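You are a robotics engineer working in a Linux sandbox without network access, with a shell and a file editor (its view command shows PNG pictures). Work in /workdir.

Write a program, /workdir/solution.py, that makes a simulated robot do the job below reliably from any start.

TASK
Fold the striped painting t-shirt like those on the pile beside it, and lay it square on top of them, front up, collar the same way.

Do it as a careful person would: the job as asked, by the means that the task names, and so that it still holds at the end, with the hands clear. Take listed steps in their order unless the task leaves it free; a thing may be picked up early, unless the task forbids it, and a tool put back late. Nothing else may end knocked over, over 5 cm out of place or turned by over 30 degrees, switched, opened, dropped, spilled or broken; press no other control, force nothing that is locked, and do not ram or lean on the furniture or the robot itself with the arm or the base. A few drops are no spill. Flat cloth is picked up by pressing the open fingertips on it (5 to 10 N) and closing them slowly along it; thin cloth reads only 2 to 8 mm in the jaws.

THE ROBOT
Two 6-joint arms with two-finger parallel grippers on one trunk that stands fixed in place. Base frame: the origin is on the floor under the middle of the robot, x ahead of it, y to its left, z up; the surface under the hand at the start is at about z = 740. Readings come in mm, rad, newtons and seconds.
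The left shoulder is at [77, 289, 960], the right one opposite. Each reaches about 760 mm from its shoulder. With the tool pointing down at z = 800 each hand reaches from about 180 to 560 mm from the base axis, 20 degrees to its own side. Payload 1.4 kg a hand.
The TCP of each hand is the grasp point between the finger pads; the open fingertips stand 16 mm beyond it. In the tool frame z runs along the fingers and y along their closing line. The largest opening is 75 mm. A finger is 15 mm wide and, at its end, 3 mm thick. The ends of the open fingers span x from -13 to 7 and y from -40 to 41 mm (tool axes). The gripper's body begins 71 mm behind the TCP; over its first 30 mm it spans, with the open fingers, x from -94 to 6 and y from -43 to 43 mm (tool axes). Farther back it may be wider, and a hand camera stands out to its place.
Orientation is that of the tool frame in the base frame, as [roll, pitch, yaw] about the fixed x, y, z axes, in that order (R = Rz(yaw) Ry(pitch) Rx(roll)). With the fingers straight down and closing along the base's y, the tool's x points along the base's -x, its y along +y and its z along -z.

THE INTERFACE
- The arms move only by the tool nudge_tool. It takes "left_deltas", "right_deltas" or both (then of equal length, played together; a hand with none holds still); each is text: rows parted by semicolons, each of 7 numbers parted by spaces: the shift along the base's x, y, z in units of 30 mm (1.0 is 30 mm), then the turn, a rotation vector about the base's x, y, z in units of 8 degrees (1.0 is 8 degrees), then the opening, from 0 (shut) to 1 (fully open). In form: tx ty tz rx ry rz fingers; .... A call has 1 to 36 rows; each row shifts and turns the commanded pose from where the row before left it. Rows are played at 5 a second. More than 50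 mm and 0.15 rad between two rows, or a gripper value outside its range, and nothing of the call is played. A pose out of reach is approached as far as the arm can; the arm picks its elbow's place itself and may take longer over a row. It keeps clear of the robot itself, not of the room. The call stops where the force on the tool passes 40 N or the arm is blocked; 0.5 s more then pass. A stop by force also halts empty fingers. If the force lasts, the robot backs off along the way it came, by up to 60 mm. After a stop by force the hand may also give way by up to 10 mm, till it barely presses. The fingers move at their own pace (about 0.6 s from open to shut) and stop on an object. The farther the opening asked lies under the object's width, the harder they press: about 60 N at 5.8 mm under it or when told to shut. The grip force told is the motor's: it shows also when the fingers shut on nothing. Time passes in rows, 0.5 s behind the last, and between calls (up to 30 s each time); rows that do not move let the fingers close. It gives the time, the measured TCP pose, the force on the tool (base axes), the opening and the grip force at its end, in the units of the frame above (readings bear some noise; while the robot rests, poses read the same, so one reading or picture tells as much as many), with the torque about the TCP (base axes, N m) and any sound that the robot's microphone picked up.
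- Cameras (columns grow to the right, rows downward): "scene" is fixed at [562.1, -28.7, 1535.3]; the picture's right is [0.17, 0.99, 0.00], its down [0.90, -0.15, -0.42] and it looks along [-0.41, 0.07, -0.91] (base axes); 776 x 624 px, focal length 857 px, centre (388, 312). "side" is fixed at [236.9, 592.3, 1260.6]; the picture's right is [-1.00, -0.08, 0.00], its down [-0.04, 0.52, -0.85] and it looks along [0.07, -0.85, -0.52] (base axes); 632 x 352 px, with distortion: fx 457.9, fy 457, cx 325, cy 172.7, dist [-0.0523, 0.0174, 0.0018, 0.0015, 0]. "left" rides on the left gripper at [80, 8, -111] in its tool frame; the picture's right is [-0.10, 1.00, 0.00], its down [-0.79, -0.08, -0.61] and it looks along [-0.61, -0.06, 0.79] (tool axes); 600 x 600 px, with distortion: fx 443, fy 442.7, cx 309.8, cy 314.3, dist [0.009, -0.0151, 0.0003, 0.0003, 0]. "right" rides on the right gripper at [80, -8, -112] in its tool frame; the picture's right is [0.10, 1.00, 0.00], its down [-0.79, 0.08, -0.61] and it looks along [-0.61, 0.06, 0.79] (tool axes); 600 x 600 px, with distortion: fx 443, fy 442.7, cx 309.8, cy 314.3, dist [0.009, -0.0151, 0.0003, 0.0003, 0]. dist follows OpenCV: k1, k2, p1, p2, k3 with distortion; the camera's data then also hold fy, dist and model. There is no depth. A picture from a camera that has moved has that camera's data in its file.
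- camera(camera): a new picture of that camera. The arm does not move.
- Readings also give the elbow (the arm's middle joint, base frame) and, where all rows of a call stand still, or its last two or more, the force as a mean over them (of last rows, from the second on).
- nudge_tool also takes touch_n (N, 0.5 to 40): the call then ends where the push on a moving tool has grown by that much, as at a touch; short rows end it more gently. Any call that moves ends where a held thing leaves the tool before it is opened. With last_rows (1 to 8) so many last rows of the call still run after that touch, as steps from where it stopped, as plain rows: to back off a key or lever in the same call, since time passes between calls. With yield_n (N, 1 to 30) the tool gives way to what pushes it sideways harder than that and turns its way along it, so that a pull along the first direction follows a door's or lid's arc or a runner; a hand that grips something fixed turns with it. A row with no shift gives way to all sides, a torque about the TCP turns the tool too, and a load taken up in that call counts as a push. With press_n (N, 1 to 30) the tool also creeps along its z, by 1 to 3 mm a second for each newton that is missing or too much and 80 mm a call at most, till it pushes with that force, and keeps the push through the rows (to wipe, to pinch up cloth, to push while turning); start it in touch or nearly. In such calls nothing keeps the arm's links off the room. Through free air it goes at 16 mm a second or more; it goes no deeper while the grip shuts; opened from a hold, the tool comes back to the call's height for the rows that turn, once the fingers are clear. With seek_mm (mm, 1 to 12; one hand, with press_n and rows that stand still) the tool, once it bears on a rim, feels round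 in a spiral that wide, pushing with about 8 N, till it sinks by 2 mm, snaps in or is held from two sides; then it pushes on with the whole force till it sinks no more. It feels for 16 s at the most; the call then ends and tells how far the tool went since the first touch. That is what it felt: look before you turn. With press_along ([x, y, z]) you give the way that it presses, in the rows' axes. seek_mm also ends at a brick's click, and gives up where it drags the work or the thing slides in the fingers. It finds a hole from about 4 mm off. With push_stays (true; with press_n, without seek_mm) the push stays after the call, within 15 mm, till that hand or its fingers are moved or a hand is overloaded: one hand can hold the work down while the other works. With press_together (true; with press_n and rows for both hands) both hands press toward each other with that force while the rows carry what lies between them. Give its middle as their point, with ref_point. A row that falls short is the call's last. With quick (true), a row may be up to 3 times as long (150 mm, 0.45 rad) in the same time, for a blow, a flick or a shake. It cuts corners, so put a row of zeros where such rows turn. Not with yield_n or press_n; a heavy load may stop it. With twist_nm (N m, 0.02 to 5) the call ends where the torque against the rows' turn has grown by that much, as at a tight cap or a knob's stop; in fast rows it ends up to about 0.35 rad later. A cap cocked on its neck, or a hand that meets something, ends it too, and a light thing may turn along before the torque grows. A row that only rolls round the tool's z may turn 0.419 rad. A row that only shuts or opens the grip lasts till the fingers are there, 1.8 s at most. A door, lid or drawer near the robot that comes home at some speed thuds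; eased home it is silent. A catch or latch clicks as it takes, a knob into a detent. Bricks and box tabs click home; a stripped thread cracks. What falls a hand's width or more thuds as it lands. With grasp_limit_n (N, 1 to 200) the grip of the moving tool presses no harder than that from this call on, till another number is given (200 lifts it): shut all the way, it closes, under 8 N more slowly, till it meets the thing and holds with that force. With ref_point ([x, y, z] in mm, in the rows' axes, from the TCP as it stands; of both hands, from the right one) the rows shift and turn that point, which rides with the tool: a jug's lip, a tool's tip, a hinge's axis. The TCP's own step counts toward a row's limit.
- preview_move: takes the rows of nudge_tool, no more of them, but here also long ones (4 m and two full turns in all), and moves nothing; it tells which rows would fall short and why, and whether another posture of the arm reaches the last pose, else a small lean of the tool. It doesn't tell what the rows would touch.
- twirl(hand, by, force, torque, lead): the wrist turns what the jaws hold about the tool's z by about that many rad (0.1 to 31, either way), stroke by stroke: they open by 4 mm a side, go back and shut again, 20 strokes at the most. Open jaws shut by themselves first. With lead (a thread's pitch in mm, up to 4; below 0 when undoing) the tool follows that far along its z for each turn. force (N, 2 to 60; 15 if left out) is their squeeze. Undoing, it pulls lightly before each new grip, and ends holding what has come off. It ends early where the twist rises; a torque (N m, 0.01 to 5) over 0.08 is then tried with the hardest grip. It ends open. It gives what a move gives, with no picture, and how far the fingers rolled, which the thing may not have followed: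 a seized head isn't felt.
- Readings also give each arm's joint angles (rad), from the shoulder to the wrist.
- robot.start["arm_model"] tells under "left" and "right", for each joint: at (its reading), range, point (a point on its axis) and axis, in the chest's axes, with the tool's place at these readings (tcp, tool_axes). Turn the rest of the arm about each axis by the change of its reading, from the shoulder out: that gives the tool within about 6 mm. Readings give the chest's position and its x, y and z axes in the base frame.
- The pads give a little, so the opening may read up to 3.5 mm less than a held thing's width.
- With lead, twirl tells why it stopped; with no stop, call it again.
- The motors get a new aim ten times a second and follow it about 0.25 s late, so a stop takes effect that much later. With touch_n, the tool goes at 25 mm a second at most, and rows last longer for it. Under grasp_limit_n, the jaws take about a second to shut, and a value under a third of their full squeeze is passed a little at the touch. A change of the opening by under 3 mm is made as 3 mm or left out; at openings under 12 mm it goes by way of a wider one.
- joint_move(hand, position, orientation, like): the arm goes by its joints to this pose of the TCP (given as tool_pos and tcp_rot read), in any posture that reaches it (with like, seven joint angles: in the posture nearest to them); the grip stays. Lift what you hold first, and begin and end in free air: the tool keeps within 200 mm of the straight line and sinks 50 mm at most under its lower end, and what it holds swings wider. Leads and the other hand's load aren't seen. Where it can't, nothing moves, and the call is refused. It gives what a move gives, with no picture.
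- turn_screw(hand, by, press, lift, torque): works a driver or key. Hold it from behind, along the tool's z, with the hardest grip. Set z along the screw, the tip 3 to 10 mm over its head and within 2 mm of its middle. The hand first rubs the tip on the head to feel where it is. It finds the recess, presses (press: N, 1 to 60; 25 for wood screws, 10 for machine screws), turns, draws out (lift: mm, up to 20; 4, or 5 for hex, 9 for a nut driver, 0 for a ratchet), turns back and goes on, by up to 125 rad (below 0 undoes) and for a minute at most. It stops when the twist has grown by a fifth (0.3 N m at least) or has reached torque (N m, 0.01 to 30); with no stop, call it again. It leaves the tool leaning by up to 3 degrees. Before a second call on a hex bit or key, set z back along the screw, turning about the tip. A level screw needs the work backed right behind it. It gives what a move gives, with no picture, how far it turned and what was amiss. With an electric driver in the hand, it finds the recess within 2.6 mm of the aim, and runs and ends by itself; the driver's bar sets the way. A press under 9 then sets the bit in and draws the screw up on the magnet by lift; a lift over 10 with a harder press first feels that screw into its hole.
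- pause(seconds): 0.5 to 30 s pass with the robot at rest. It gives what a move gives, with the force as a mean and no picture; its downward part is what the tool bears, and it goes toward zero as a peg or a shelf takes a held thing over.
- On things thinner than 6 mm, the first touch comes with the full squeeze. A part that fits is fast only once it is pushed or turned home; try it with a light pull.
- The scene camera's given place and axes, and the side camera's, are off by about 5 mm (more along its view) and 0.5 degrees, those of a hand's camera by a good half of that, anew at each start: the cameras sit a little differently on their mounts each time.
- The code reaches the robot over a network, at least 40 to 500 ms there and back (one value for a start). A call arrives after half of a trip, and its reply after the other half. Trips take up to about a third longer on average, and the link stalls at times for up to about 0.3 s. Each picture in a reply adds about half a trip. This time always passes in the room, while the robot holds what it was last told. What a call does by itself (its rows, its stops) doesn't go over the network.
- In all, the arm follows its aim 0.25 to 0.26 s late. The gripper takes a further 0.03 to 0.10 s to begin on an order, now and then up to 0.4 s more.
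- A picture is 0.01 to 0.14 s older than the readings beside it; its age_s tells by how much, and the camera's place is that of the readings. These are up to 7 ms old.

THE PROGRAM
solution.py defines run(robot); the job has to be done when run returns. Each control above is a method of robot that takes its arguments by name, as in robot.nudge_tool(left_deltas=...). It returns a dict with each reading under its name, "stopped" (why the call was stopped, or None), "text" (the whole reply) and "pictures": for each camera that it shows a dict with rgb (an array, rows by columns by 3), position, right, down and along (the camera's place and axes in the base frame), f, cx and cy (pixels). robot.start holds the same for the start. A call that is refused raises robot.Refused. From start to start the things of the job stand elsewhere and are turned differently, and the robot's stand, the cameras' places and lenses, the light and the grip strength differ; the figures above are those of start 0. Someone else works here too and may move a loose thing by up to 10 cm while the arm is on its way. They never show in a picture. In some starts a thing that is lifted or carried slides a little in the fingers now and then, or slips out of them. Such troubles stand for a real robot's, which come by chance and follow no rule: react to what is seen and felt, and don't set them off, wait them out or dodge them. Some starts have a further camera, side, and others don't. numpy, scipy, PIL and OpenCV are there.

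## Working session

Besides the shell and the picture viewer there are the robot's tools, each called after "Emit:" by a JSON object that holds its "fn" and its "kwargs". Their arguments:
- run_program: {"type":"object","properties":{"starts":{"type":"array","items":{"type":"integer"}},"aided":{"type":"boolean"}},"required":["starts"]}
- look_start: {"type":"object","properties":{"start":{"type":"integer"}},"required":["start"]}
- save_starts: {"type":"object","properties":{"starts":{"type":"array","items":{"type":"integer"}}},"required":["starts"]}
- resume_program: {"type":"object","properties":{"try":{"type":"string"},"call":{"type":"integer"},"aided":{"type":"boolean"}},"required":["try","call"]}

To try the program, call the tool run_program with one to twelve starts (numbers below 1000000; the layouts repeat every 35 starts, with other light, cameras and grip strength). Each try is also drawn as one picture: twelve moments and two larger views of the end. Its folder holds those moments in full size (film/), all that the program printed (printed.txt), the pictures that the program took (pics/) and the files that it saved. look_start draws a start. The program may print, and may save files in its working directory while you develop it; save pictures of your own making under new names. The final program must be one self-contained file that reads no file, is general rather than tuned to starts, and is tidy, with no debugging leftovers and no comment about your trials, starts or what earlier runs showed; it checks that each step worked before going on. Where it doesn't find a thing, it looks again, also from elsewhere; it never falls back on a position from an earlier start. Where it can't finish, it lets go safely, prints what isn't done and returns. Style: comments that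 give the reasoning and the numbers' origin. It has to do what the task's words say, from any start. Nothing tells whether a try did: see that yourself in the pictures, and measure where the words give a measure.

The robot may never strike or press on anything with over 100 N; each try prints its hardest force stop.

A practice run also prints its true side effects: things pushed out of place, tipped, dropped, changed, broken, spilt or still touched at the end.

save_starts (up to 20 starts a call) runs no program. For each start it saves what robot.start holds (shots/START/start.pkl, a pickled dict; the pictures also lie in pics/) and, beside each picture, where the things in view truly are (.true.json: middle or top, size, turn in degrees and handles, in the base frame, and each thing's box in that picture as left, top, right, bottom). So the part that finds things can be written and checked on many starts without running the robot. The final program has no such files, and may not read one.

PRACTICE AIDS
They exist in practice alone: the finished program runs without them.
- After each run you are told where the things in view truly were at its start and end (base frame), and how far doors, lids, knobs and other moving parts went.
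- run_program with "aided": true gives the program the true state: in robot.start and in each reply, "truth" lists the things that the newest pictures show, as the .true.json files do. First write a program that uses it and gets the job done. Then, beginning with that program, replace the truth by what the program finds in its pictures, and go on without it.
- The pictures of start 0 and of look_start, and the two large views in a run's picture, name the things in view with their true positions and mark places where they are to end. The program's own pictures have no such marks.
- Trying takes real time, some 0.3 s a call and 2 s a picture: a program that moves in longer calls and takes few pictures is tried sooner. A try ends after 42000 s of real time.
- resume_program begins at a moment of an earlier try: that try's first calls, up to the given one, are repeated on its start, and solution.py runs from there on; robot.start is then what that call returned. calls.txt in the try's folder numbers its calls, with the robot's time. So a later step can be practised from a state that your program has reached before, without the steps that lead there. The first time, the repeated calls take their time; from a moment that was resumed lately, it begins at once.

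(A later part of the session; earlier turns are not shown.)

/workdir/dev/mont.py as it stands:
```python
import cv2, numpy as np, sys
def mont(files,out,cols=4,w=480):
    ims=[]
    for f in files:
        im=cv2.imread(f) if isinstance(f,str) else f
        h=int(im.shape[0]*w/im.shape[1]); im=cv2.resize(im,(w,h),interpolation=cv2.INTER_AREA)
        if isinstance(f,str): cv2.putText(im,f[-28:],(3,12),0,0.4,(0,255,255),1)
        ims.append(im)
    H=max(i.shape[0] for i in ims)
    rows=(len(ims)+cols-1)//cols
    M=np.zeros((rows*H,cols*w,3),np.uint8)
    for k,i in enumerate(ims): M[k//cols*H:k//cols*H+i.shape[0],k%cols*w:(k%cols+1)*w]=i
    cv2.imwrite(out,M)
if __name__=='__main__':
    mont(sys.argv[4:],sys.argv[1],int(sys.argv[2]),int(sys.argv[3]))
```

```bash
cd /workdir && cat dev/picat.py; python3 dev/picat.py runs/014_start18 | head -80; ls runs/014_start18 runs/014_start18/pics | head -120
```

```text
"""picat.py RUNDIR : list of pictures by the tag of the move before them;  picat.py tag1:cam,tag2:cam RUN..."""
import sys,re,glob,os
def pics(d):
    calls=[l.split() for l in open(d+'/calls.txt')]; moves=[(float(m.group(2)),m.group(1)) for m in re.finditer(r'^\[(.*?)\] rows \d+ t=([\d.]+)',open(d+'/log.txt').read(),re.M)]
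    files=sorted(f for f in glob.glob(d+'/pics/*.png') if not os.path.basename(f).startswith('000')); out=[]; k=-1; tag=''; seen={}; j=0
    for c in calls:
        if c[3]=='nudge_tool':
            k+=1; t=moves[k][1] if k<len(moves) else '?'
            if t!=tag: seen[t]=seen.get(t,0)+1
            tag=t
        if c[3]=='camera' and j<len(files): out.append((tag+str(seen.get(tag,0)),files[j])); j+=1
    assert j==len(files),(j,len(files))
    return out
if __name__=='__main__':
    if len(sys.argv)==2: print(' '.join('%s:%s'%(t,os.path.basename(f)[:-4]) for t,f in pics(sys.argv[1])))
    else:
        for d in sys.argv[2:]:
            P=pics(d)
            for w in sys.argv[1].split(','):
                tag,cam=w.split(':'); m=[f for t,f in P if t==tag.replace('_',' ') and cam in os.path.basename(f)]
                print(m[-1] if m else '/workdir/dev/blank.png')
look1:002_left look1:003_right cal1:006_left cal1:007_right cal1:009_left cal1:010_right see pile1:014_right see pile1:016_right hover1:019_left hover1:020_right pinch1:024_left pinch1:025_right R11:030_scene R11:031_left R11:032_right look2:036_left look2:037_right look2:039_left look2:040_right look2:041_scene look2:042_side hover2:044_left hover2:045_right pinch2:048_left pinch2:049_right S31:052_scene S31:053_left S31:054_right look3:057_left look3:058_right look3:061_left look3:062_right look3:063_scene look3:064_side see pile2:071_right clamp1:074_scene clamp1:075_side turn1:078_scene turn1:079_side see pile3:085_right hover3:089_left hover3:090_right pinch3:093_left pinch3:094_right drag1:099_scene drag1:100_side drag1:101_left drag1:102_right S41:105_scene S41:106_left S41:107_right see pile4:114_right see pile4:116_right see pile4:118_right see pile4:119_scene see pile4:120_side clamp2:123_scene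 clamp2:124_side turn2:127_scene turn2:128_side see pile5:133_right see pile6:136_right see pile6:139_right see pile6:141_right see pile6:142_scene see pile6:143_side sideview1:145_right
runs/014_start18:
calls.txt
film
film.png
log.txt
pics
printed.txt
solution.py
top1.pkl
top1_cal.png
top2.pkl
top2_pile.png
top3.pkl
top3_R1.png
top4.pkl
top4_S3.png
top5.pkl
top5_pushed.png
top6.pkl
top6_turned.png
top7.pkl
top7_done.png
top8.pkl
top8_back.png
top9.pkl
top9_home.png

runs/014_start18/pics:
000_left.json
000_left.png
000_right.json
000_right.png
000_scene.json
000_scene.png
000_side.json
000_side.png
002_left.json
002_left.png
003_right.json
003_right.png
006_left.json
006_left.png
007_right.json
007_right.png
009_left.json
009_left.png
010_right.json
010_right.png
014_right.json
014_right.png
016_right.json
016_right.png
019_left.json
019_left.png
020_right.json
020_right.png
024_left.json
024_left.png
025_right.json
025_right.png
030_scene.json
030_scene.png
031_left.json
031_left.png
032_right.json
032_right.png
036_left.json
036_left.png
037_right.json
037_right.png
039_left.json
039_left.png
040_right.json
040_right.png
041_scene.json
041_scene.png
042_side.json
042_side.png
044_left.json
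044_left.png
045_right.json
045_right.png
048_left.json
048_left.png
049_right.json
049_right.png
052_scene.json
052_scene.png
053_left.json
053_left.png
054_right.json
054_right.png
057_left.json
057_left.png
058_right.json
058_right.png
061_left.json
061_left.png
062_right.json
062_right.png
063_scene.json
063_scene.png
064_side.json
064_side.png
071_right.json
071_right.png
074_scene.json
074_scene.png
075_side.json
075_side.png
078_scene.json
078_scene.png
079_side.json
079_side.png
085_right.json
085_right.png
089_left.json
089_left.png
090_right.json
090_right.png
```

```bash
cd /workdir && python3 dev/mont.py /tmp/m.png 4 480 $(python3 dev/picat.py clamp1:scene,turn1:scene,S41:scene,turn2:scene runs/014_start18 runs/014_start3 runs/014_start5 runs/014_start25)
```

```text
(no output)
```

View /tmp/m.png

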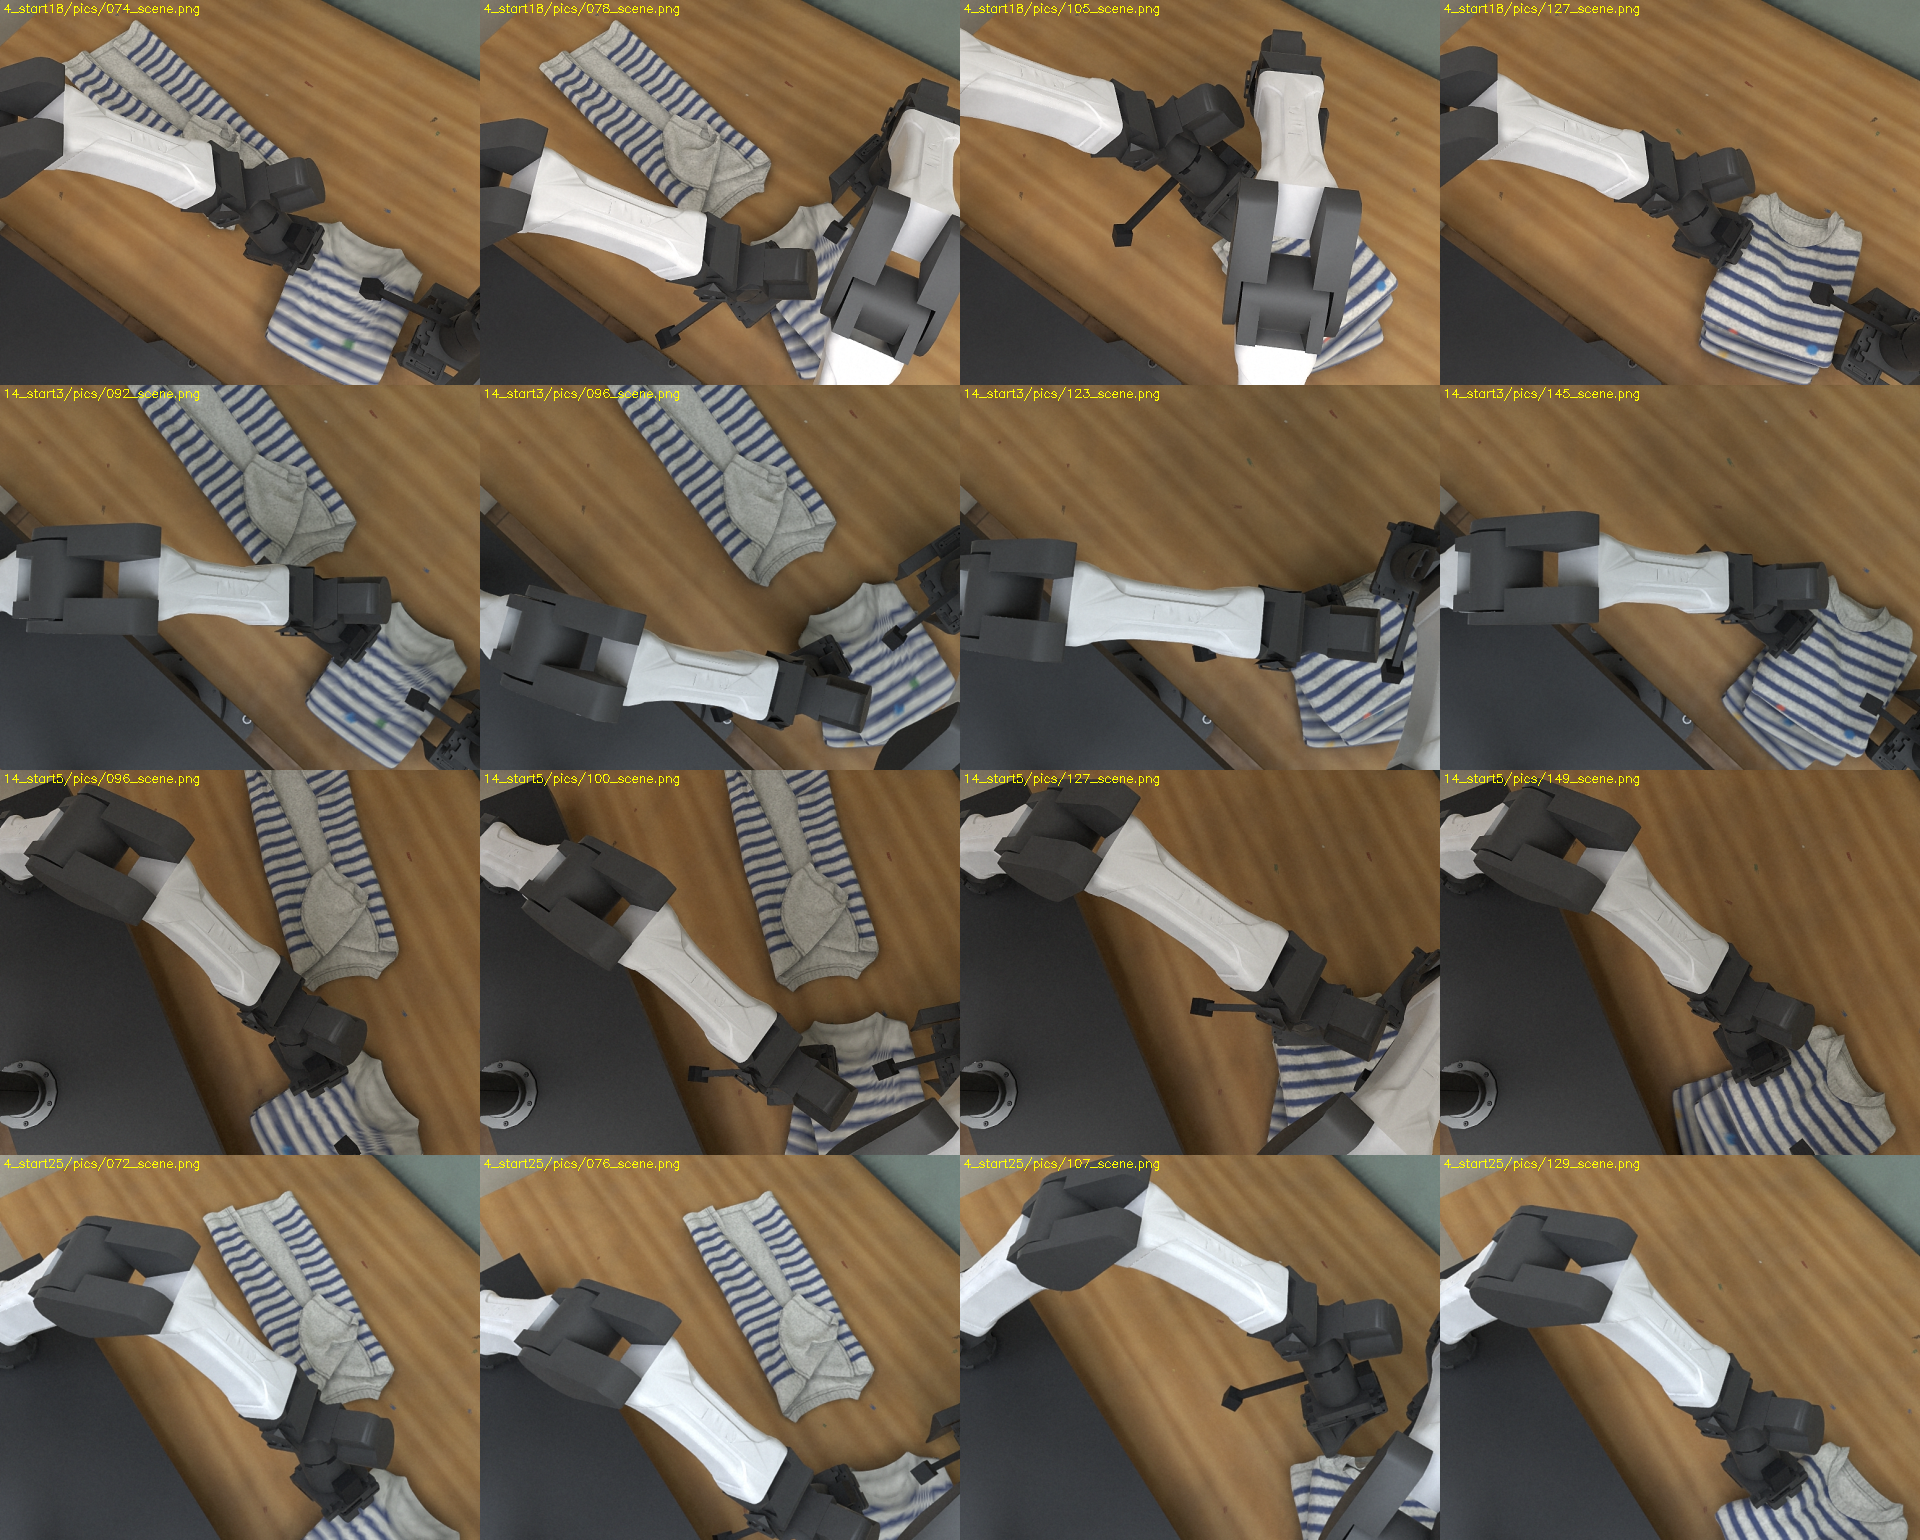

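```bash
cd /workdir && cat dev/survey.py | head -30; python3 dev/survey.py 2>/dev/null | cut -c1-200 | head -40; grep -h "PILE\|VARIANT" runs/014_start{2,5,18,3,25,22,9}/log.txt | cut -c1-170
```

```text
import pickle, json, glob, numpy as np, cv2
np.set_printoptions(suppress=True,linewidth=200)
for s in range(35):
    d=pickle.load(open(f'shots/{s}/start.pkl','rb'))
    th={}
    for f in glob.glob(f'shots/{s}/pics/*.true.json'):
        for t in json.load(open(f))['things']:
            th[(t['name'],tuple(t['centre']))]=t
    print('==',s,list(d['pictures']),d['left_tool_pos'],d['right_tool_pos'],d['chest position'],d['pictures']['scene']['position'],d['pictures']['scene']['f'])
    for k,t in th.items():
        if 'corners' in t:
            c=np.array(t['own_corners']);n=np.array(t['neck']);h=(c[0]+c[1])/2
            print('   ',t['name'],t['centre'],'hemW %.0f'%np.linalg.norm(c[0]-c[1]),'span %.0f'%np.linalg.norm(c[2]-c[3]),'len %.0f'%np.linalg.norm(n-h),'dir %.0f'%np.degrees(np.arctan2(*(n-h)[1::-1])),'hem',h,'neck',n)
        else: print('   ',{a:b for a,b in t.items() if a!='box'})
== 0 ['scene', 'right', 'left', 'side'] [313.8, 110.1, 952.6] [262.3, -79.1, 1006.2] [0.1, -0.0, 960.1] [ 562.1  -28.7 1535.3] 857.2
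    striped t-shirt [445.0, 49.0, 742.0] hemW 333 span 504 len 434 dir 7 hem [215.5  20.  742. ] neck [646.  74. 742.]
    {'name': 'folded striped t-shirt', 'centre': [330.0, -425.0, 771.0], 'size': [189.0, 229.0, 21.0], 'yaw': -89.0, 'tilt': 0, 'foot_top_z': [761.0, 782.0]}
    {'name': 'folded striped t-shirt', 'centre': [340.0, -421.0, 750.0], 'size': [189.0, 229.0, 21.0], 'yaw': -91.0, 'tilt': 0, 'foot_top_z': [738.0, 762.0]}
== 1 ['scene', 'right', 'left', 'side'] [350.4, 180.6, 952.4] [261.3, -76.8, 998.6] [0.0, 0.1, 959.9] [ 207.2   83.5 1584.4] 857.2
    striped t-shirt [411.0, -8.0, 742.0] hemW 333 span 505 len 434 dir 1 hem [180.  -11.5 742. ] neck [614.  -4. 742.]
    {'name': 'folded striped t-shirt', 'centre': [330.0, -425.0, 771.0], 'size': [189.0, 229.0, 21.0], 'yaw': -89.0, 'tilt': 0, 'foot_top_z': [761.0, 782.0]}
    {'name': 'folded striped t-shirt', 'centre': [340.0, -421.0, 750.0], 'size': [189.0, 229.0, 21.0], 'yaw': -91.0, 'tilt': 0, 'foot_top_z': [738.0, 762.0]}
== 2 ['scene', 'right', 'left', 'side'] [315.6, 106.8, 974.1] [305.9, -132.1, 987.1] [0.1, -0.1, 959.9] [  -2.8   27.2 1892.9] 857.2
    striped t-shirt [430.0, 9.0, 742.0] hemW 333 span 505 len 435 dir -10 hem [202.  51. 742.] neck [630. -27. 742.]
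    {'name': 'folded striped t-shirt', 'centre': [330.0, -475.0, 771.0], 'size': [189.0, 229.0, 21.0], 'yaw': -89.0, 'tilt': 0, 'foot_top_z': [761.0, 782.0]}
    {'name': 'folded striped t-shirt', 'centre': [340.0, -471.0, 750.0], 'size': [189.0, 229.0, 21.0], 'yaw': -91.0, 'tilt': 0, 'foot_top_z': [738.0, 762.0]}
== 3 ['scene', 'right', 'left', 'side'] [307.5, 132.4, 981.1] [252.0, -105.4, 1018.9] [-0.0, 0.0, 960.0] [ 281.6  -10.  1595.9] 857.2
    striped t-shirt [484.0, -62.0, 742.0] hemW 333 span 505 len 434 dir 5 hem [253.5 -83.  742. ] neck [686. -44. 742.]
== 4 ['scene', 'right', 'left', 'side'] [327.5, 222.0, 952.0] [325.1, -77.8, 952.2] [-0.0, 0.1, 959.9] [ 125.5  249.3 1549.8] 857.2
    striped t-shirt [473.0, 106.0, 742.0] hemW 334 span 505 len 434 dir 7 hem [243.5  76.5 742. ] neck [674. 132. 742.]
    {'name': 'folded striped t-shirt', 'centre': [330.0, -375.0, 771.0], 'size': [189.0, 229.0, 21.0], 'yaw': -89.0, 'tilt': 0, 'foot_top_z': [761.0, 782.0]}
    {'name': 'folded striped t-shirt', 'centre': [340.0, -371.0, 750.0], 'size': [189.0, 229.0, 21.0], 'yaw': -91.0, 'tilt': 0, 'foot_top_z': [738.0, 762.0]}
== 5 ['scene', 'right', 'left', 'side'] [362.0, 157.9, 951.5] [304.5, -137.1, 984.9] [0.0, 0.1, 960.1] [ 219.  -124.7 1575. ] 857.2
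    striped t-shirt [455.0, 38.0, 742.0] hemW 332 span 505 len 435 dir 23 hem [242.  -54.5 742. ] neck [641. 118. 742.]
    {'name': 'folded striped t-shirt', 'centre': [330.0, -425.0, 771.0], 'size': [189.0, 229.0, 21.0], 'yaw': -89.0, 'tilt': 0, 'foot_top_z': [761.0, 782.0]}
    {'name': 'folded striped t-shirt', 'centre': [340.0, -421.0, 750.0], 'size': [189.0, 229.0, 21.0], 'yaw': -91.0, 'tilt': 0, 'foot_top_z': [738.0, 762.0]}
== 6 ['scene', 'right', 'left', 'side'] [303.5, 251.0, 978.9] [268.8, -41.4, 952.1] [0.1, -0.1, 960.0] [ 201.3  276.7 1560.4] 857.2
    striped t-shirt [442.0, 68.0, 742.0] hemW 333 span 505 len 435 dir 1 hem [210.5  65.5 742. ] neck [645.  71. 742.]
    {'name': 'folded striped t-shirt', 'centre': [330.0, -325.0, 771.0], 'size': [189.0, 229.0, 21.0], 'yaw': -89.0, 'tilt': 0, 'foot_top_z': [761.0, 782.0]}
    {'name': 'folded striped t-shirt', 'centre': [340.0, -321.0, 750.0], 'size': [189.0, 229.0, 21.0], 'yaw': -91.0, 'tilt': 0, 'foot_top_z': [738.0, 762.0]}
== 7 ['scene', 'right', 'left', 'side'] [298.1, 150.1, 981.8] [320.5, -94.5, 952.9] [-0.1, 0.1, 959.8] [ 209.7 -146.2 1573.5] 857.2
    striped t-shirt [446.0, 98.0, 742.0] hemW 333 span 504 len 435 dir 12 hem [219.  52. 742.] neck [645. 139. 742.]
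    {'name': 'folded striped t-shirt', 'centre': [330.0, -375.0, 771.0], 'size': [189.0, 229.0, 21.0], 'yaw': -89.0, 'tilt': 0, 'foot_top_z': [761.0, 782.0]}
    {'name': 'folded striped t-shirt', 'centre': [340.0, -371.0, 750.0], 'size': [189.0, 229.0, 21.0], 'yaw': -91.0, 'tilt': 0, 'foot_top_z': [738.0, 762.0]}
== 8 ['scene', 'right', 'left', 'side'] [301.2, 144.5, 996.1] [353.4, -175.6, 952.2] [0.1, -0.1, 960.3] [ 239.    10.8 1604. ] 857.2
    striped t-shirt [457.0, 64.0, 742.0] hemW 333 span 504 len 434 dir 2 hem [226.   56.5 742. ] neck [660.  71. 742.]
    {'name': 'folded striped t-shirt', 'centre': [330.0, -425.0, 771.0], 'size': [189.0, 229.0, 21.0], 'yaw': -89.0, 'tilt': 0, 'foot_top_z': [761.0, 782.0]}
    {'name': 'folded striped t-shirt', 'centre': [340.0, -421.0, 750.0], 'size': [189.0, 229.0, 21.0], 'yaw': -91.0, 'tilt': 0, 'foot_top_z': [738.0, 762.0]}
== 9 ['scene', 'right', 'left', 'side'] [312.3, 242.2, 998.6] [325.1, -75.3, 952.0] [0.1, -0.1, 959.9] [ 377.3  -13.6 1575.6] 857.2
    striped t-shirt [528.0, 93.0, 742.0] hemW 333 span 505 len 435 dir -2 hem [296.5 100.5 742. ] neck [731.  87. 742.]
    {'name': 'folded striped t-shirt', 'centre': [430.0, -325.0, 771.0], 'size': [189.0, 229.0, 21.0], 'yaw': -89.0, 'tilt': 0, 'foot_top_z': [761.0, 782.0]}
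    {'name': 'folded striped t-shirt', 'centre': [440.0, -320.0, 750.0], 'size': [189.0, 229.0, 21.0], 'yaw': -91.0, 'tilt': 0, 'foot_top_z': [738.0, 762.0]}
== 10 ['scene', 'right', 'left', 'side'] [264.2, 66.8, 973.7] [350.6, -181.5, 952.0] [-0.1, 0.1, 960.1] [ 107.  -160.5 1546.3] 857.2
    striped t-shirt [509.0, -4.0, 742.0] hemW 333 span 505 len 435 dir -4 hem [278.  11. 742.] neck [712. -18. 742.]
    PILE pile [ 326.3 -468.4    0.5  227.9  187.2] meant None [99.8 99.9]
VARIANT (40, 10, 285, -30, 35, 38, 20) 12 dx 0
    PILE pushed [ 326.7 -216.8    3.9  224.9  185. ] meant [ 326.3 -204.     0.5  227.9  187.2] [ 89.7 100. ]
    PILE turned [ 403.6 -193.1   73.9  234.5  194. ] meant [ 418.7 -159.    76.3  227.9  187.2] [69.6 98.3]
    PILE back [ 349.3 -206.2   14.1  248.1  201.1] meant [ 326.3 -204.     0.5  227.9  187.2] [83.1 83.9]
    PILE pile [ 328.3 -417.5    0.8  228.4  187.3] meant None [99.8 99.9]
VARIANT (40, 10, 250, 0, 28, 42, 20) 12 dx 0
    PILE pushed [ 319.9 -223.3    4.4  229.9  189. ] meant [ 328.3 -210.1    0.8  228.4  187.3] [ 89.5 100. ]
    PILE turned [ 407.7 -198.3   73.7  229.8  187.9] meant [ 416.5 -165.1   76.9  228.4  187.3] [74.1 89.5]
    PILE back [ 365.7 -204.6    6.6  229.7  205.6] meant [ 328.3 -210.1    0.8  228.4  187.3] [73.9 87.6]
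    PILE pile [ 381.  -520.5    1.6  225.4  191.8] meant None [99.4 99. ]
VARIANT (44, 10, 250, -30, 35, 38, 20) 8 dx 0
    PILE pushed [ 384.3 -227.5    4.6  225.7  186.7] meant [ 381.  -214.4    1.6  225.4  191.8] [ 90.3 100. ]
    PILE turned [ 405.8 -205.3   69.5  224.8  196.1] meant [ 419.  -169.4   76.6  225.4  191.8] [70.3 95.5]
    PILE back [ 401.2 -201.7   14.4  253.8  201.1] meant [ 381.  -214.4    1.6  225.4  191.8] [77.4 98.1]
    PILE pile [ 384.6 -470.5    1.5  227.4  187.1] meant None [100.   99.9]
VARIANT (40, 10, 250, 0, 28, 42, 20) 5 dx 0
    PILE pushed [ 379.9 -222.2    4.5  227.2  187.4] meant [ 384.6 -210.2    1.5  227.4  187.1] [ 89.2 100. ]
    PILE turned [ 410.7 -211.9   72.6  225.7  192.9] meant [ 420.9 -165.2   77.5  227.4  187.1] [68.2 92.2]
    PILE back [ 400.7 -206.    14.1  231.5  209.2] meant [ 384.6 -210.2    1.5  227.4  187.1] [85.8 83.8]
    PILE pile [ 329.4 -370.6    0.9  228.6  185.9] meant None [ 99.9 100. ]
VARIANT (44, 10, 250, -30, 35, 38, 20) 12 dx 0
    PILE pushed [ 334.1 -220.8    3.9  226.5  186.3] meant [ 329.4 -207.8    0.9  228.6  185.9] [ 89.7 100. ]
    PILE turned [ 401.5 -227.3   57.5  232.4  189.1] meant [ 430.5 -162.8   77.8  228.6  185.9] [58.4 89.5]
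    PILE back [ 351.2 -195.1    8.1  241.1  204.9] meant [ 329.4 -207.8    0.9  228.6  185.9] [79.7 97.1]
    PILE pile [ 326.8 -417.6   -0.5  226.4  184.4] meant None [99.9 99.9]
VARIANT (40, 10, 285, -30, 35, 38, 20) 5 dx 0
    PILE pushed [ 332.8 -229.     2.4  223.9  183.8] meant [ 326.8 -214.6   -0.5  226.4  184.4] [ 89.5 100. ]
    PILE turned [ 364.7 -224.4   45.8  223.7  185.5] meant [ 410.6 -169.6   76.9  226.4  184.4] [ 57.4 100. ]
    PILE pile [ 428.3 -323.1    1.6  225.5  185.6] meant None [ 92.5 100. ]
VARIANT (40, 10, 285, -30, 35, 38, 20) 8 dx 34.7432723070512
    PILE pushed [ 428.5 -197.5    5.3  224.7  185.2] meant [ 428.3 -191.4    1.6  225.5  185.6] [ 91.5 100. ]
    PILE turned [ 450.2 -175.6   72.8  224.3  187. ] meant [ 459.4 -146.4   76.6  225.5  185.6] [ 77.9 100. ]
```

```bash
cd /workdir && python3 dev/mont.py /tmp/m.png 5 400 $(python3 dev/picat.py sideview1:right,see_pile6:right,S41:right,drag1:side,clamp1:side runs/014_start18 runs/014_start3 runs/014_start5 runs/014_start25 runs/014_start2); cat shots/0/*right*.true.json 2>/dev/null | head -60; ls shots/0 shots/0/*
```

```text
shots/0/start.pkl

shots/0:
pics
start.pkl

shots/0/pics:
000_left.json
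000_left.png
000_left.true.json
000_right.json
000_right.png
000_right.true.json
000_scene.json
000_scene.png
000_scene.true.json
000_side.json
000_side.png
000_side.true.json
```

View /tmp/m.png

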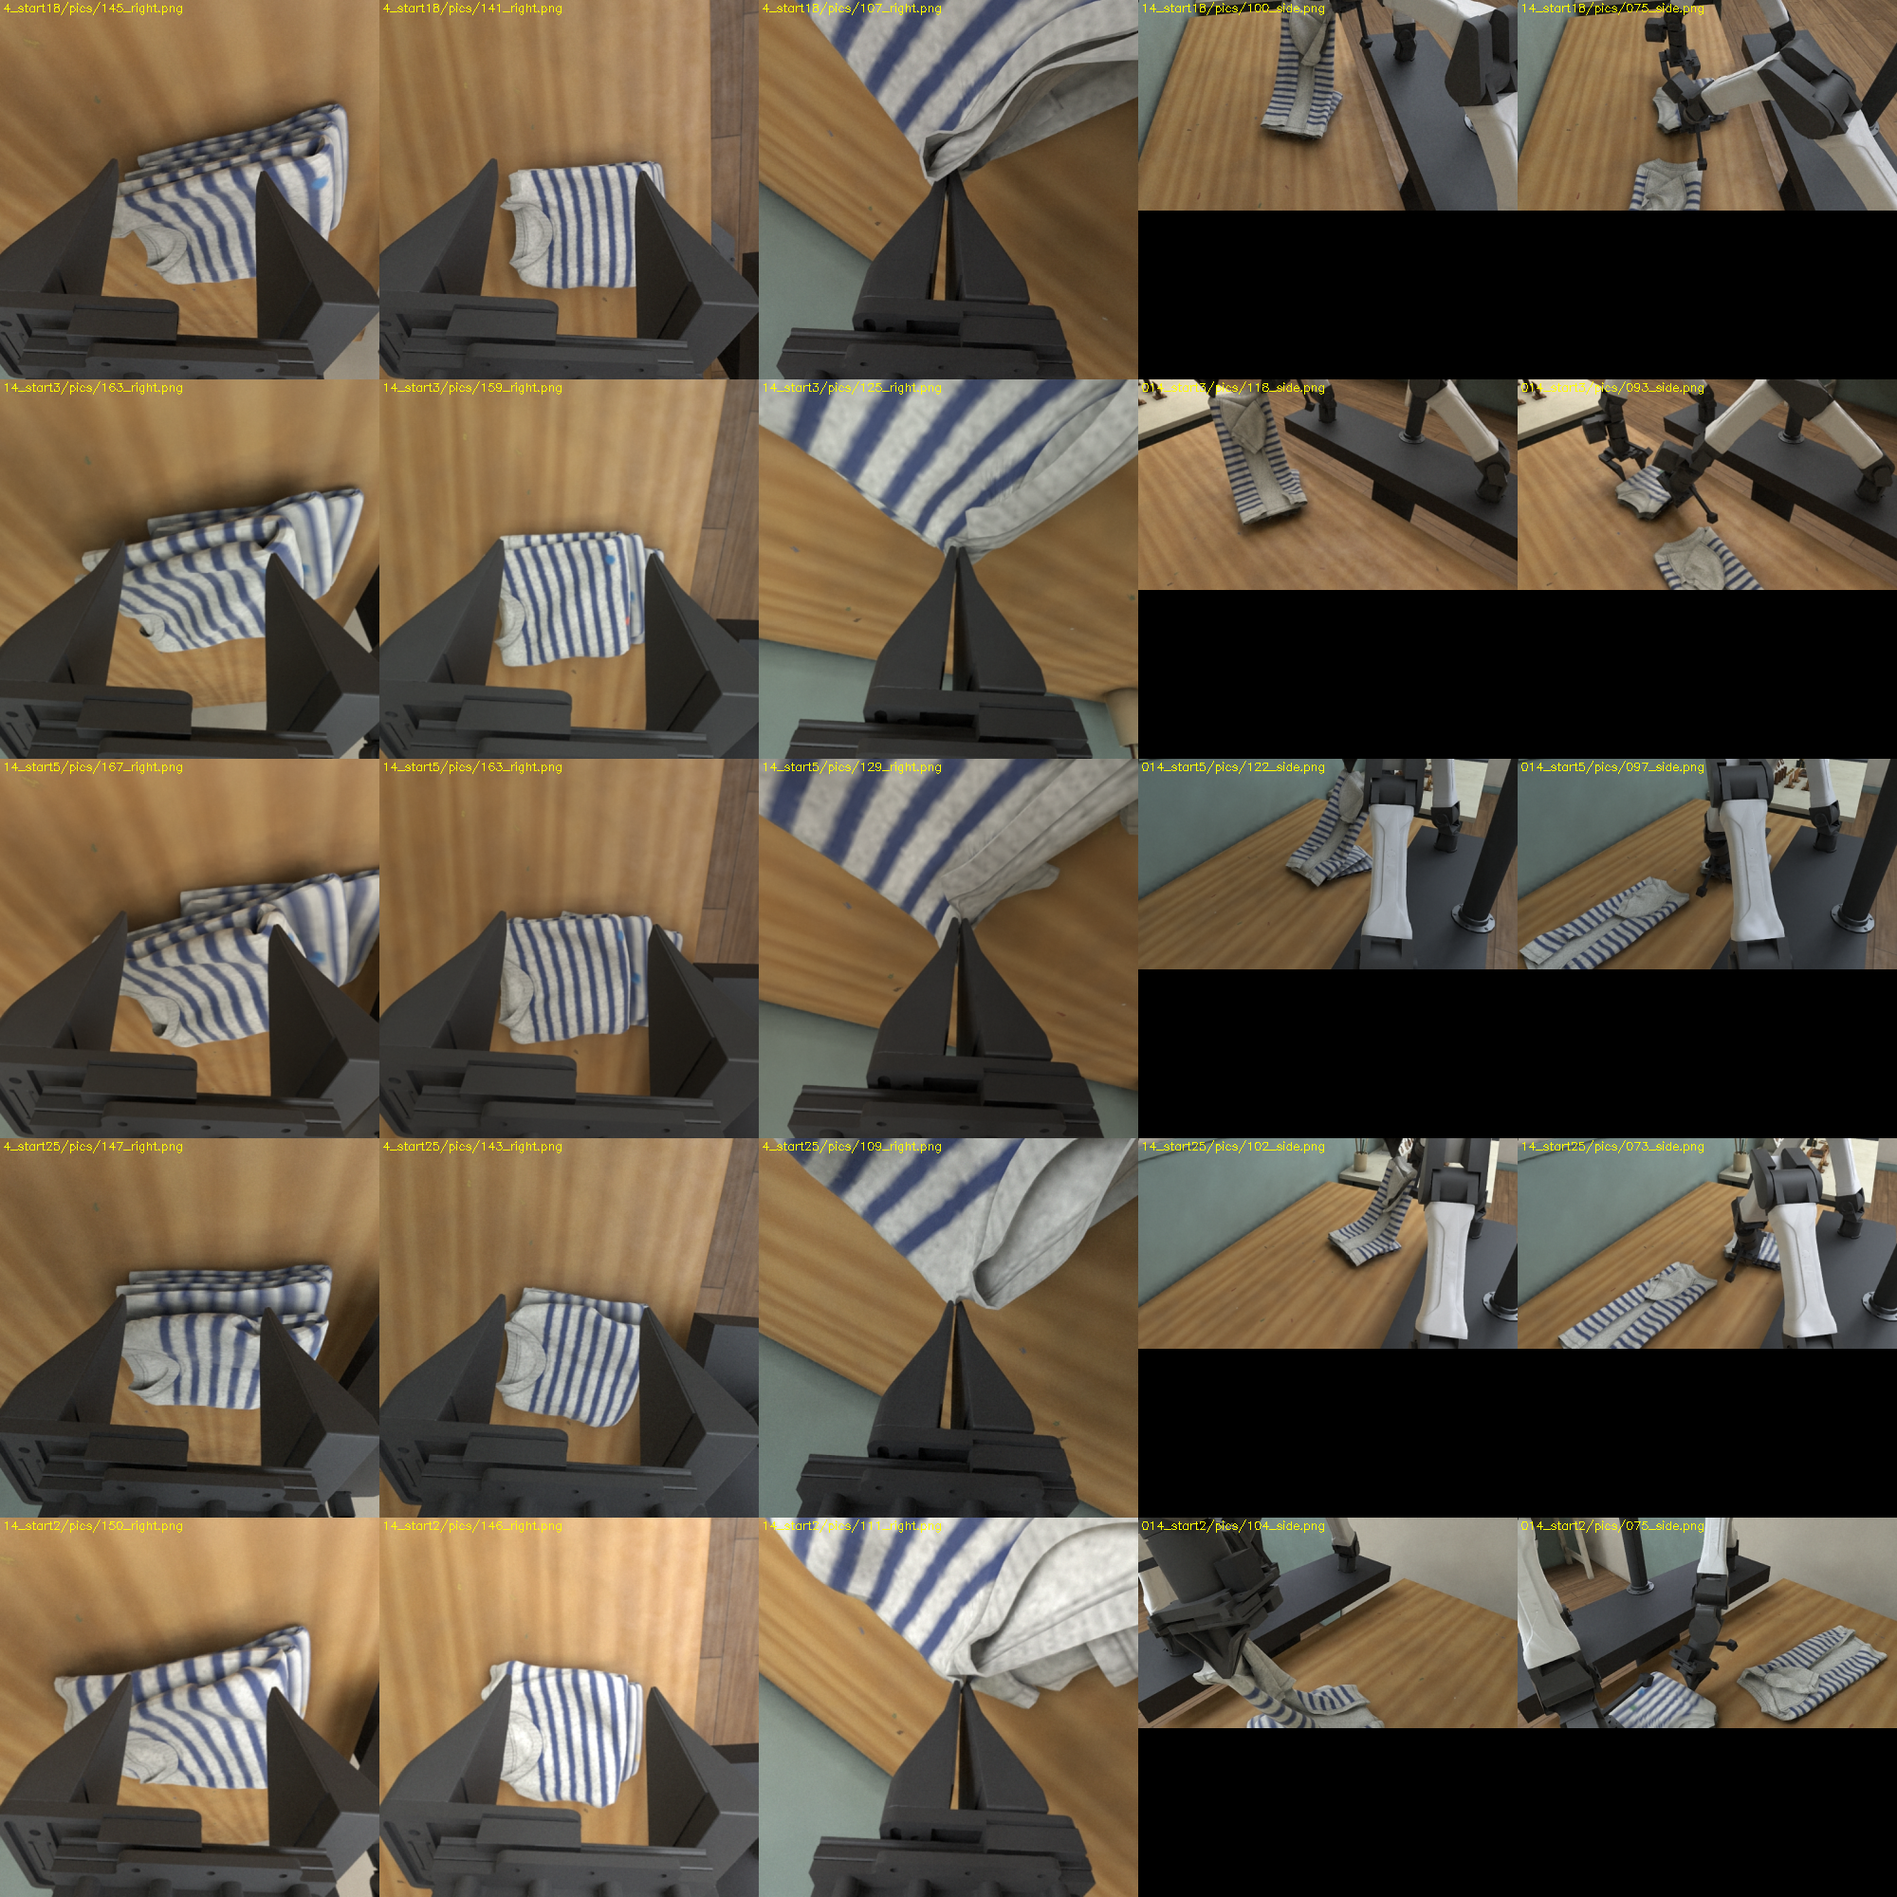

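```bash
cd /workdir && python3 dev/survey.py 2>/dev/null | grep -v "foot_top_z': \[7[3]" | sed -e 's/hemW.*dir/dir/' -e "s/'size.*//" -e "s/\['scene.*//" -e "s/{'name': 'folded striped t-shirt', //" | grep -v "^ *{" | paste -sd' ' | sed 's/==/\n/g' | cut -c1-200; cat dev/tv3.py; cat dev/dry3.py; cat shots/0/pics/000_scene.true.json | head -c 1500
```

```text
 0      striped t-shirt [445.0, 49.0, 742.0] dir 7 hem [215.5  20.  742. ] neck [646.  74. 742.]     'centre': [330.0, -425.0, 771.0],  
 1      striped t-shirt [411.0, -8.0, 742.0] dir 1 hem [180.  -11.5 742. ] neck [614.  -4. 742.]     'centre': [330.0, -425.0, 771.0],  
 2      striped t-shirt [430.0, 9.0, 742.0] dir -10 hem [202.  51. 742.] neck [630. -27. 742.]     'centre': [330.0, -475.0, 771.0],  
 3      striped t-shirt [484.0, -62.0, 742.0] dir 5 hem [253.5 -83.  742. ] neck [686. -44. 742.] 
 4      striped t-shirt [473.0, 106.0, 742.0] dir 7 hem [243.5  76.5 742. ] neck [674. 132. 742.]     'centre': [330.0, -375.0, 771.0],  
 5      striped t-shirt [455.0, 38.0, 742.0] dir 23 hem [242.  -54.5 742. ] neck [641. 118. 742.]     'centre': [330.0, -425.0, 771.0],  
 6      striped t-shirt [442.0, 68.0, 742.0] dir 1 hem [210.5  65.5 742. ] neck [645.  71. 742.]     'centre': [330.0, -325.0, 771.0],  
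 7      striped t-shirt [446.0, 98.0, 742.0] dir 12 hem [219.  52. 742.] neck [645. 139. 742.]     'centre': [330.0, -375.0, 771.0],  
 8      striped t-shirt [457.0, 64.0, 742.0] dir 2 hem [226.   56.5 742. ] neck [660.  71. 742.]     'centre': [330.0, -425.0, 771.0],  
 9      striped t-shirt [528.0, 93.0, 742.0] dir -2 hem [296.5 100.5 742. ] neck [731.  87. 742.]     'centre': [430.0, -325.0, 771.0],  
 10      striped t-shirt [509.0, -4.0, 742.0] dir -4 hem [278.  11. 742.] neck [712. -18. 742.]     'centre': [380.0, -475.0, 771.0],  
 11      striped t-shirt [466.0, 78.0, 742.0] dir 3 hem [235.   67.5 742. ] neck [669.  88. 742.]     'centre': [330.0, -375.0, 771.0],  
 12      striped t-shirt [462.0, 99.0, 742.0] dir -6 hem [232.  125.5 742. ] neck [664.  77. 742.]     'centre': [330.0, -375.0, 771.0],  
 13      striped t-shirt [474.0, 17.0, 742.0] dir 13 hem [248.  -34.5 742. ] neck [672.  62. 742.]     'centre': [330.0, -425.0, 771.0],  
 14      striped t-shirt [487.0, 74.0, 742.0] dir -9 hem [258.  110.5 742. ] neck [687.  42. 742.]     'centre': [380.0, -375.0, 771.0],  
 15      striped t-shirt [466.0, 8.0, 742.0] dir 21 hem [249.5 -76.  742. ] neck [655.  82. 742.]     'centre': [330.0, -475.0, 771.0],  
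 16      striped t-shirt [441.0, 10.0, 742.0] dir -10 hem [212.5  48.5 742. ] neck [641. -24. 742.]     'centre': [330.0, -475.0, 771.0],  
 17      striped t-shirt [438.0, 120.0, 742.0] dir 15 hem [214.5  58.5 742. ] neck [633. 174. 742.]     'centre': [330.0, -325.0, 771.0],  
 18      striped t-shirt [493.0, -70.0, 742.0] dir -19 hem [274.5   7.  742. ] neck [ 684. -137.  742.]     'centre': [380.0, -525.0, 771.0],  
 19      striped t-shirt [485.0, -28.0, 742.0] dir -12 hem [258.5  19.5 742. ] neck [684. -70. 742.]     'centre': [380.0, -475.0, 771.0],  
 20      striped t-shirt [459.0, 41.0, 742.0] dir 16 hem [236.5 -23.  742. ] neck [654.  96. 742.]     'centre': [330.0, -425.0, 771.0],  
 21      striped t-shirt [411.0, 65.0, 742.0] dir 3 hem [180.   54.5 742. ] neck [614.  75. 742.]     'centre': [330.0, -425.0, 771.0],  
 22      striped t-shirt [418.0, 41.0, 742.0] dir -5 hem [187.5  63.  742. ] neck [620.  22. 742.]     'centre': [330.0, -425.0, 771.0],  
 23      striped t-shirt [402.0, 40.0, 742.0] dir 2 hem [170.5  33.  742. ] neck [605.  47. 742.]     'centre': [330.0, -425.0, 771.0],  
 24      striped t-shirt [462.0, 21.0, 742.0] dir 16 hem [239.  -42.5 742. ] neck [657.  76. 742.]     'centre': [330.0, -425.0, 771.0],  
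 25      striped t-shirt [444.0, 118.0, 742.0] dir -11 hem [217. 163. 742.] neck [643.  78. 742.]     'centre': [330.0, -375.0, 771.0],  
 26      striped t-shirt [403.0, 81.0, 742.0] dir -1 hem [172.   85.5 742. ] neck [606.  78. 742.]     'centre': [330.0, -375.0, 771.0],  
 27      striped t-shirt [462.0, 12.0, 742.0] dir 0 hem [230.5  10.5 742. ] neck [665.  13. 742.]     'centre': [330.0, -425.0, 771.0],  
 28      striped t-shirt [422.0, 12.0, 742.0] dir 1 hem [190.5   8.5 742. ] neck [625.  15. 742.]     'centre': [380.0, -475.0, 771.0],  
 29      striped t-shirt [460.0, 49.0, 742.0] dir 14 hem [235.5  -9.  742. ] neck [656.  99. 742.]     'centre': [330.0, -425.0, 771.0],  
 30      striped t-shirt [436.0, -28.0, 742.0] dir 2 hem [205.  -36.5 742. ] neck [639. -20. 742.]     'centre': [380.0, -475.0, 771.0],  
 31      striped t-shirt [416.0, 103.0, 742.0] dir 0 hem [184.5 102.5 742. ] neck [619. 104. 742.]     'centre': [330.0, -375.0, 771.0],  
 32      striped t-shirt [435.0, -88.0, 742.0] dir -10 hem [207. -48. 742.] neck [ 635. -123.  742.]     'centre': [330.0, -525.0, 771.0],  
 33      striped t-shirt [488.0, 12.0, 742.0] dir -5 hem [258.   34.5 742. ] neck [690.  -7. 742.]     'centre': [380.0, -475.0, 771.0],  
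 34      striped t-shirt [451.0, 79.0, 742.0] dir 11 hem [223.5  34.5 742. ] neck [650. 119. 742.]     'centre': [330.0, -375.0, 771.0], 
"""offline helpers: load v3 namespace, build Views from saved pictures"""
import sys,pickle,json,glob,os,time,numpy as np,cv2
from scipy.spatial.transform import Rotation as Rot
ns={}; exec(open('/workdir/dev/a3.py').read()+open('/workdir/dev/s3.py').read(),ns); globals().update({k:v for k,v in ns.items() if k[:2]!='__'})
def cam(f):
    j=json.load(open(f[:-4]+'.json')); j['rgb']=cv2.imread(f)[:,:,::-1]; return j
def view(f,r):
    h=0 if 'left' in os.path.basename(f) else 1; n=HANDS[h]
    return View(h,cam(f),np.array([r[k+'_tool_pos'] for k in HANDS]),Rot.from_euler('xyz',[r[k+'_tcp_rot'] for k in HANDS]).as_matrix(),r[n+'_width'])
def truth(s):
    T=[t for f in glob.glob(f'/workdir/shots/{s%35}/pics/*.true.json') for t in json.load(open(f))['things']]
    t=[t for t in T if 'corners' in t][0]; c=np.array(t['own_corners']); hem=(c[0]+c[1])/2
    P=[t for t in T if t['name'].startswith('folded')]; P.sort(key=lambda t:-t['centre'][2])
    return np.r_[hem[:2],angle_of(np.array(t['neck'])-hem)],(P[0] if P else None)
def show(m): return np.uint8((m+1)*127)[::-1,::-1]
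"""Kinematic dry run of solution.py (v3): no cloth, perfect arms."""
import sys,os,pickle,json,glob,time,numpy as np
sys.path.insert(0,'/workdir/dev'); from tv3 import truth
from scipy.spatial.transform import Rotation as Rot
PY={}
for sid in map(int,sys.argv[1].split(',')):
    os.makedirs(f'/tmp/dry/start{sid}',exist_ok=True); os.chdir(f'/tmp/dry/start{sid}')
    if os.path.exists('log.txt'): os.remove('log.txt')
    tp,pile=truth(sid)
    ns={'DRY':True,'TRUE':tp,'PILE0':pile['centre'] if pile else [380,-475]}; exec(open('/workdir/solution.py').read(),ns); ns['savetop']=lambda *a,**k:None
    class R:
        Refused=KeyError
        def __init__(s): s.start=pickle.load(open(f'/workdir/shots/{sid%35}/start.pkl','rb')); s.r=dict(s.start)
        def nudge_tool(s,**k):
            for h in ('left','right'):
                if h+'_deltas' not in k: continue
                p=np.array(s.r[h+'_tool_pos']);Q=Rot.from_euler('xyz',s.r[h+'_tcp_rot']); rows=k[h+'_deltas'].split(';')
                for row in rows:
                    x=np.array(row.split(),float); p=p+30*x[:3];Q=Rot.from_rotvec(np.radians(8*x[3:6]))*Q
                    assert np.linalg.norm(x[:3])*30<=50 and np.linalg.norm(np.radians(8*x[3:6]))<=.15 and 0<=x[6]<=1
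                s.r[h+'_tool_pos']=p;s.r[h+'_tcp_rot']=Q.as_euler('xyz');s.r[h+'_width']=max(4,75*x[6])
            s.r['time_s']+=0.2*len(rows)+0.8; s.r['text']=''; s.r['stopped']=None; return dict(s.r)
        def preview_move(s,**k): return {'text':''}
        def camera(s,camera): s.r['time_s']+=.3; return {'pictures':s.start['pictures']}
    t=time.process_time(); r=R(); ns['run'](r); print(sid,'time',round(r.r['time_s']),'cpu',round(time.process_time()-t,1)); sys.stdout.flush(); os.system("grep -E '%s' log.txt | head -60"%(sys.argv[2] if len(sys.argv)>2 else '!!|FAILED'))
{"time_s": 0.0, "things": [{"name": "striped t-shirt", "centre": [445.0, 49.0, 742.0], "corners": [[195.0, 185.0, 742.0], [236.0, -145.0, 742.0], [590.0, -187.0, 743.0], [528.0, 313.0, 743.0]], "top_z": 748.0, "own_corners": [[195.0, 185.0, 742.0], [236.0, -145.0, 742.0], [590.0, -187.0, 743.0], [528.0, 313.0, 743.0]], "lies_open": 1.0, "neck": [646.0, 74.0, 742.0], "box": [213, 302, 760, 624]}, {"name": "folded striped t-shirt", "centre": [330.0, -425.0, 771.0], "size": [189.0, 229.0, 21.0], "yaw": -89.0, "tilt": 0, "foot_top_z": [761.0, 782.0], "box": [0, 516, 5, 592]}, {"name": "folded striped t-shirt", "centre": [340.0, -421.0, 750.0], "size": [189.0, 229.0, 21.0], "yaw": -91.0, "tilt": 0, "foot_top_z": [738.0, 762.0], "box": [0, 394, 18, 613]}]}
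```

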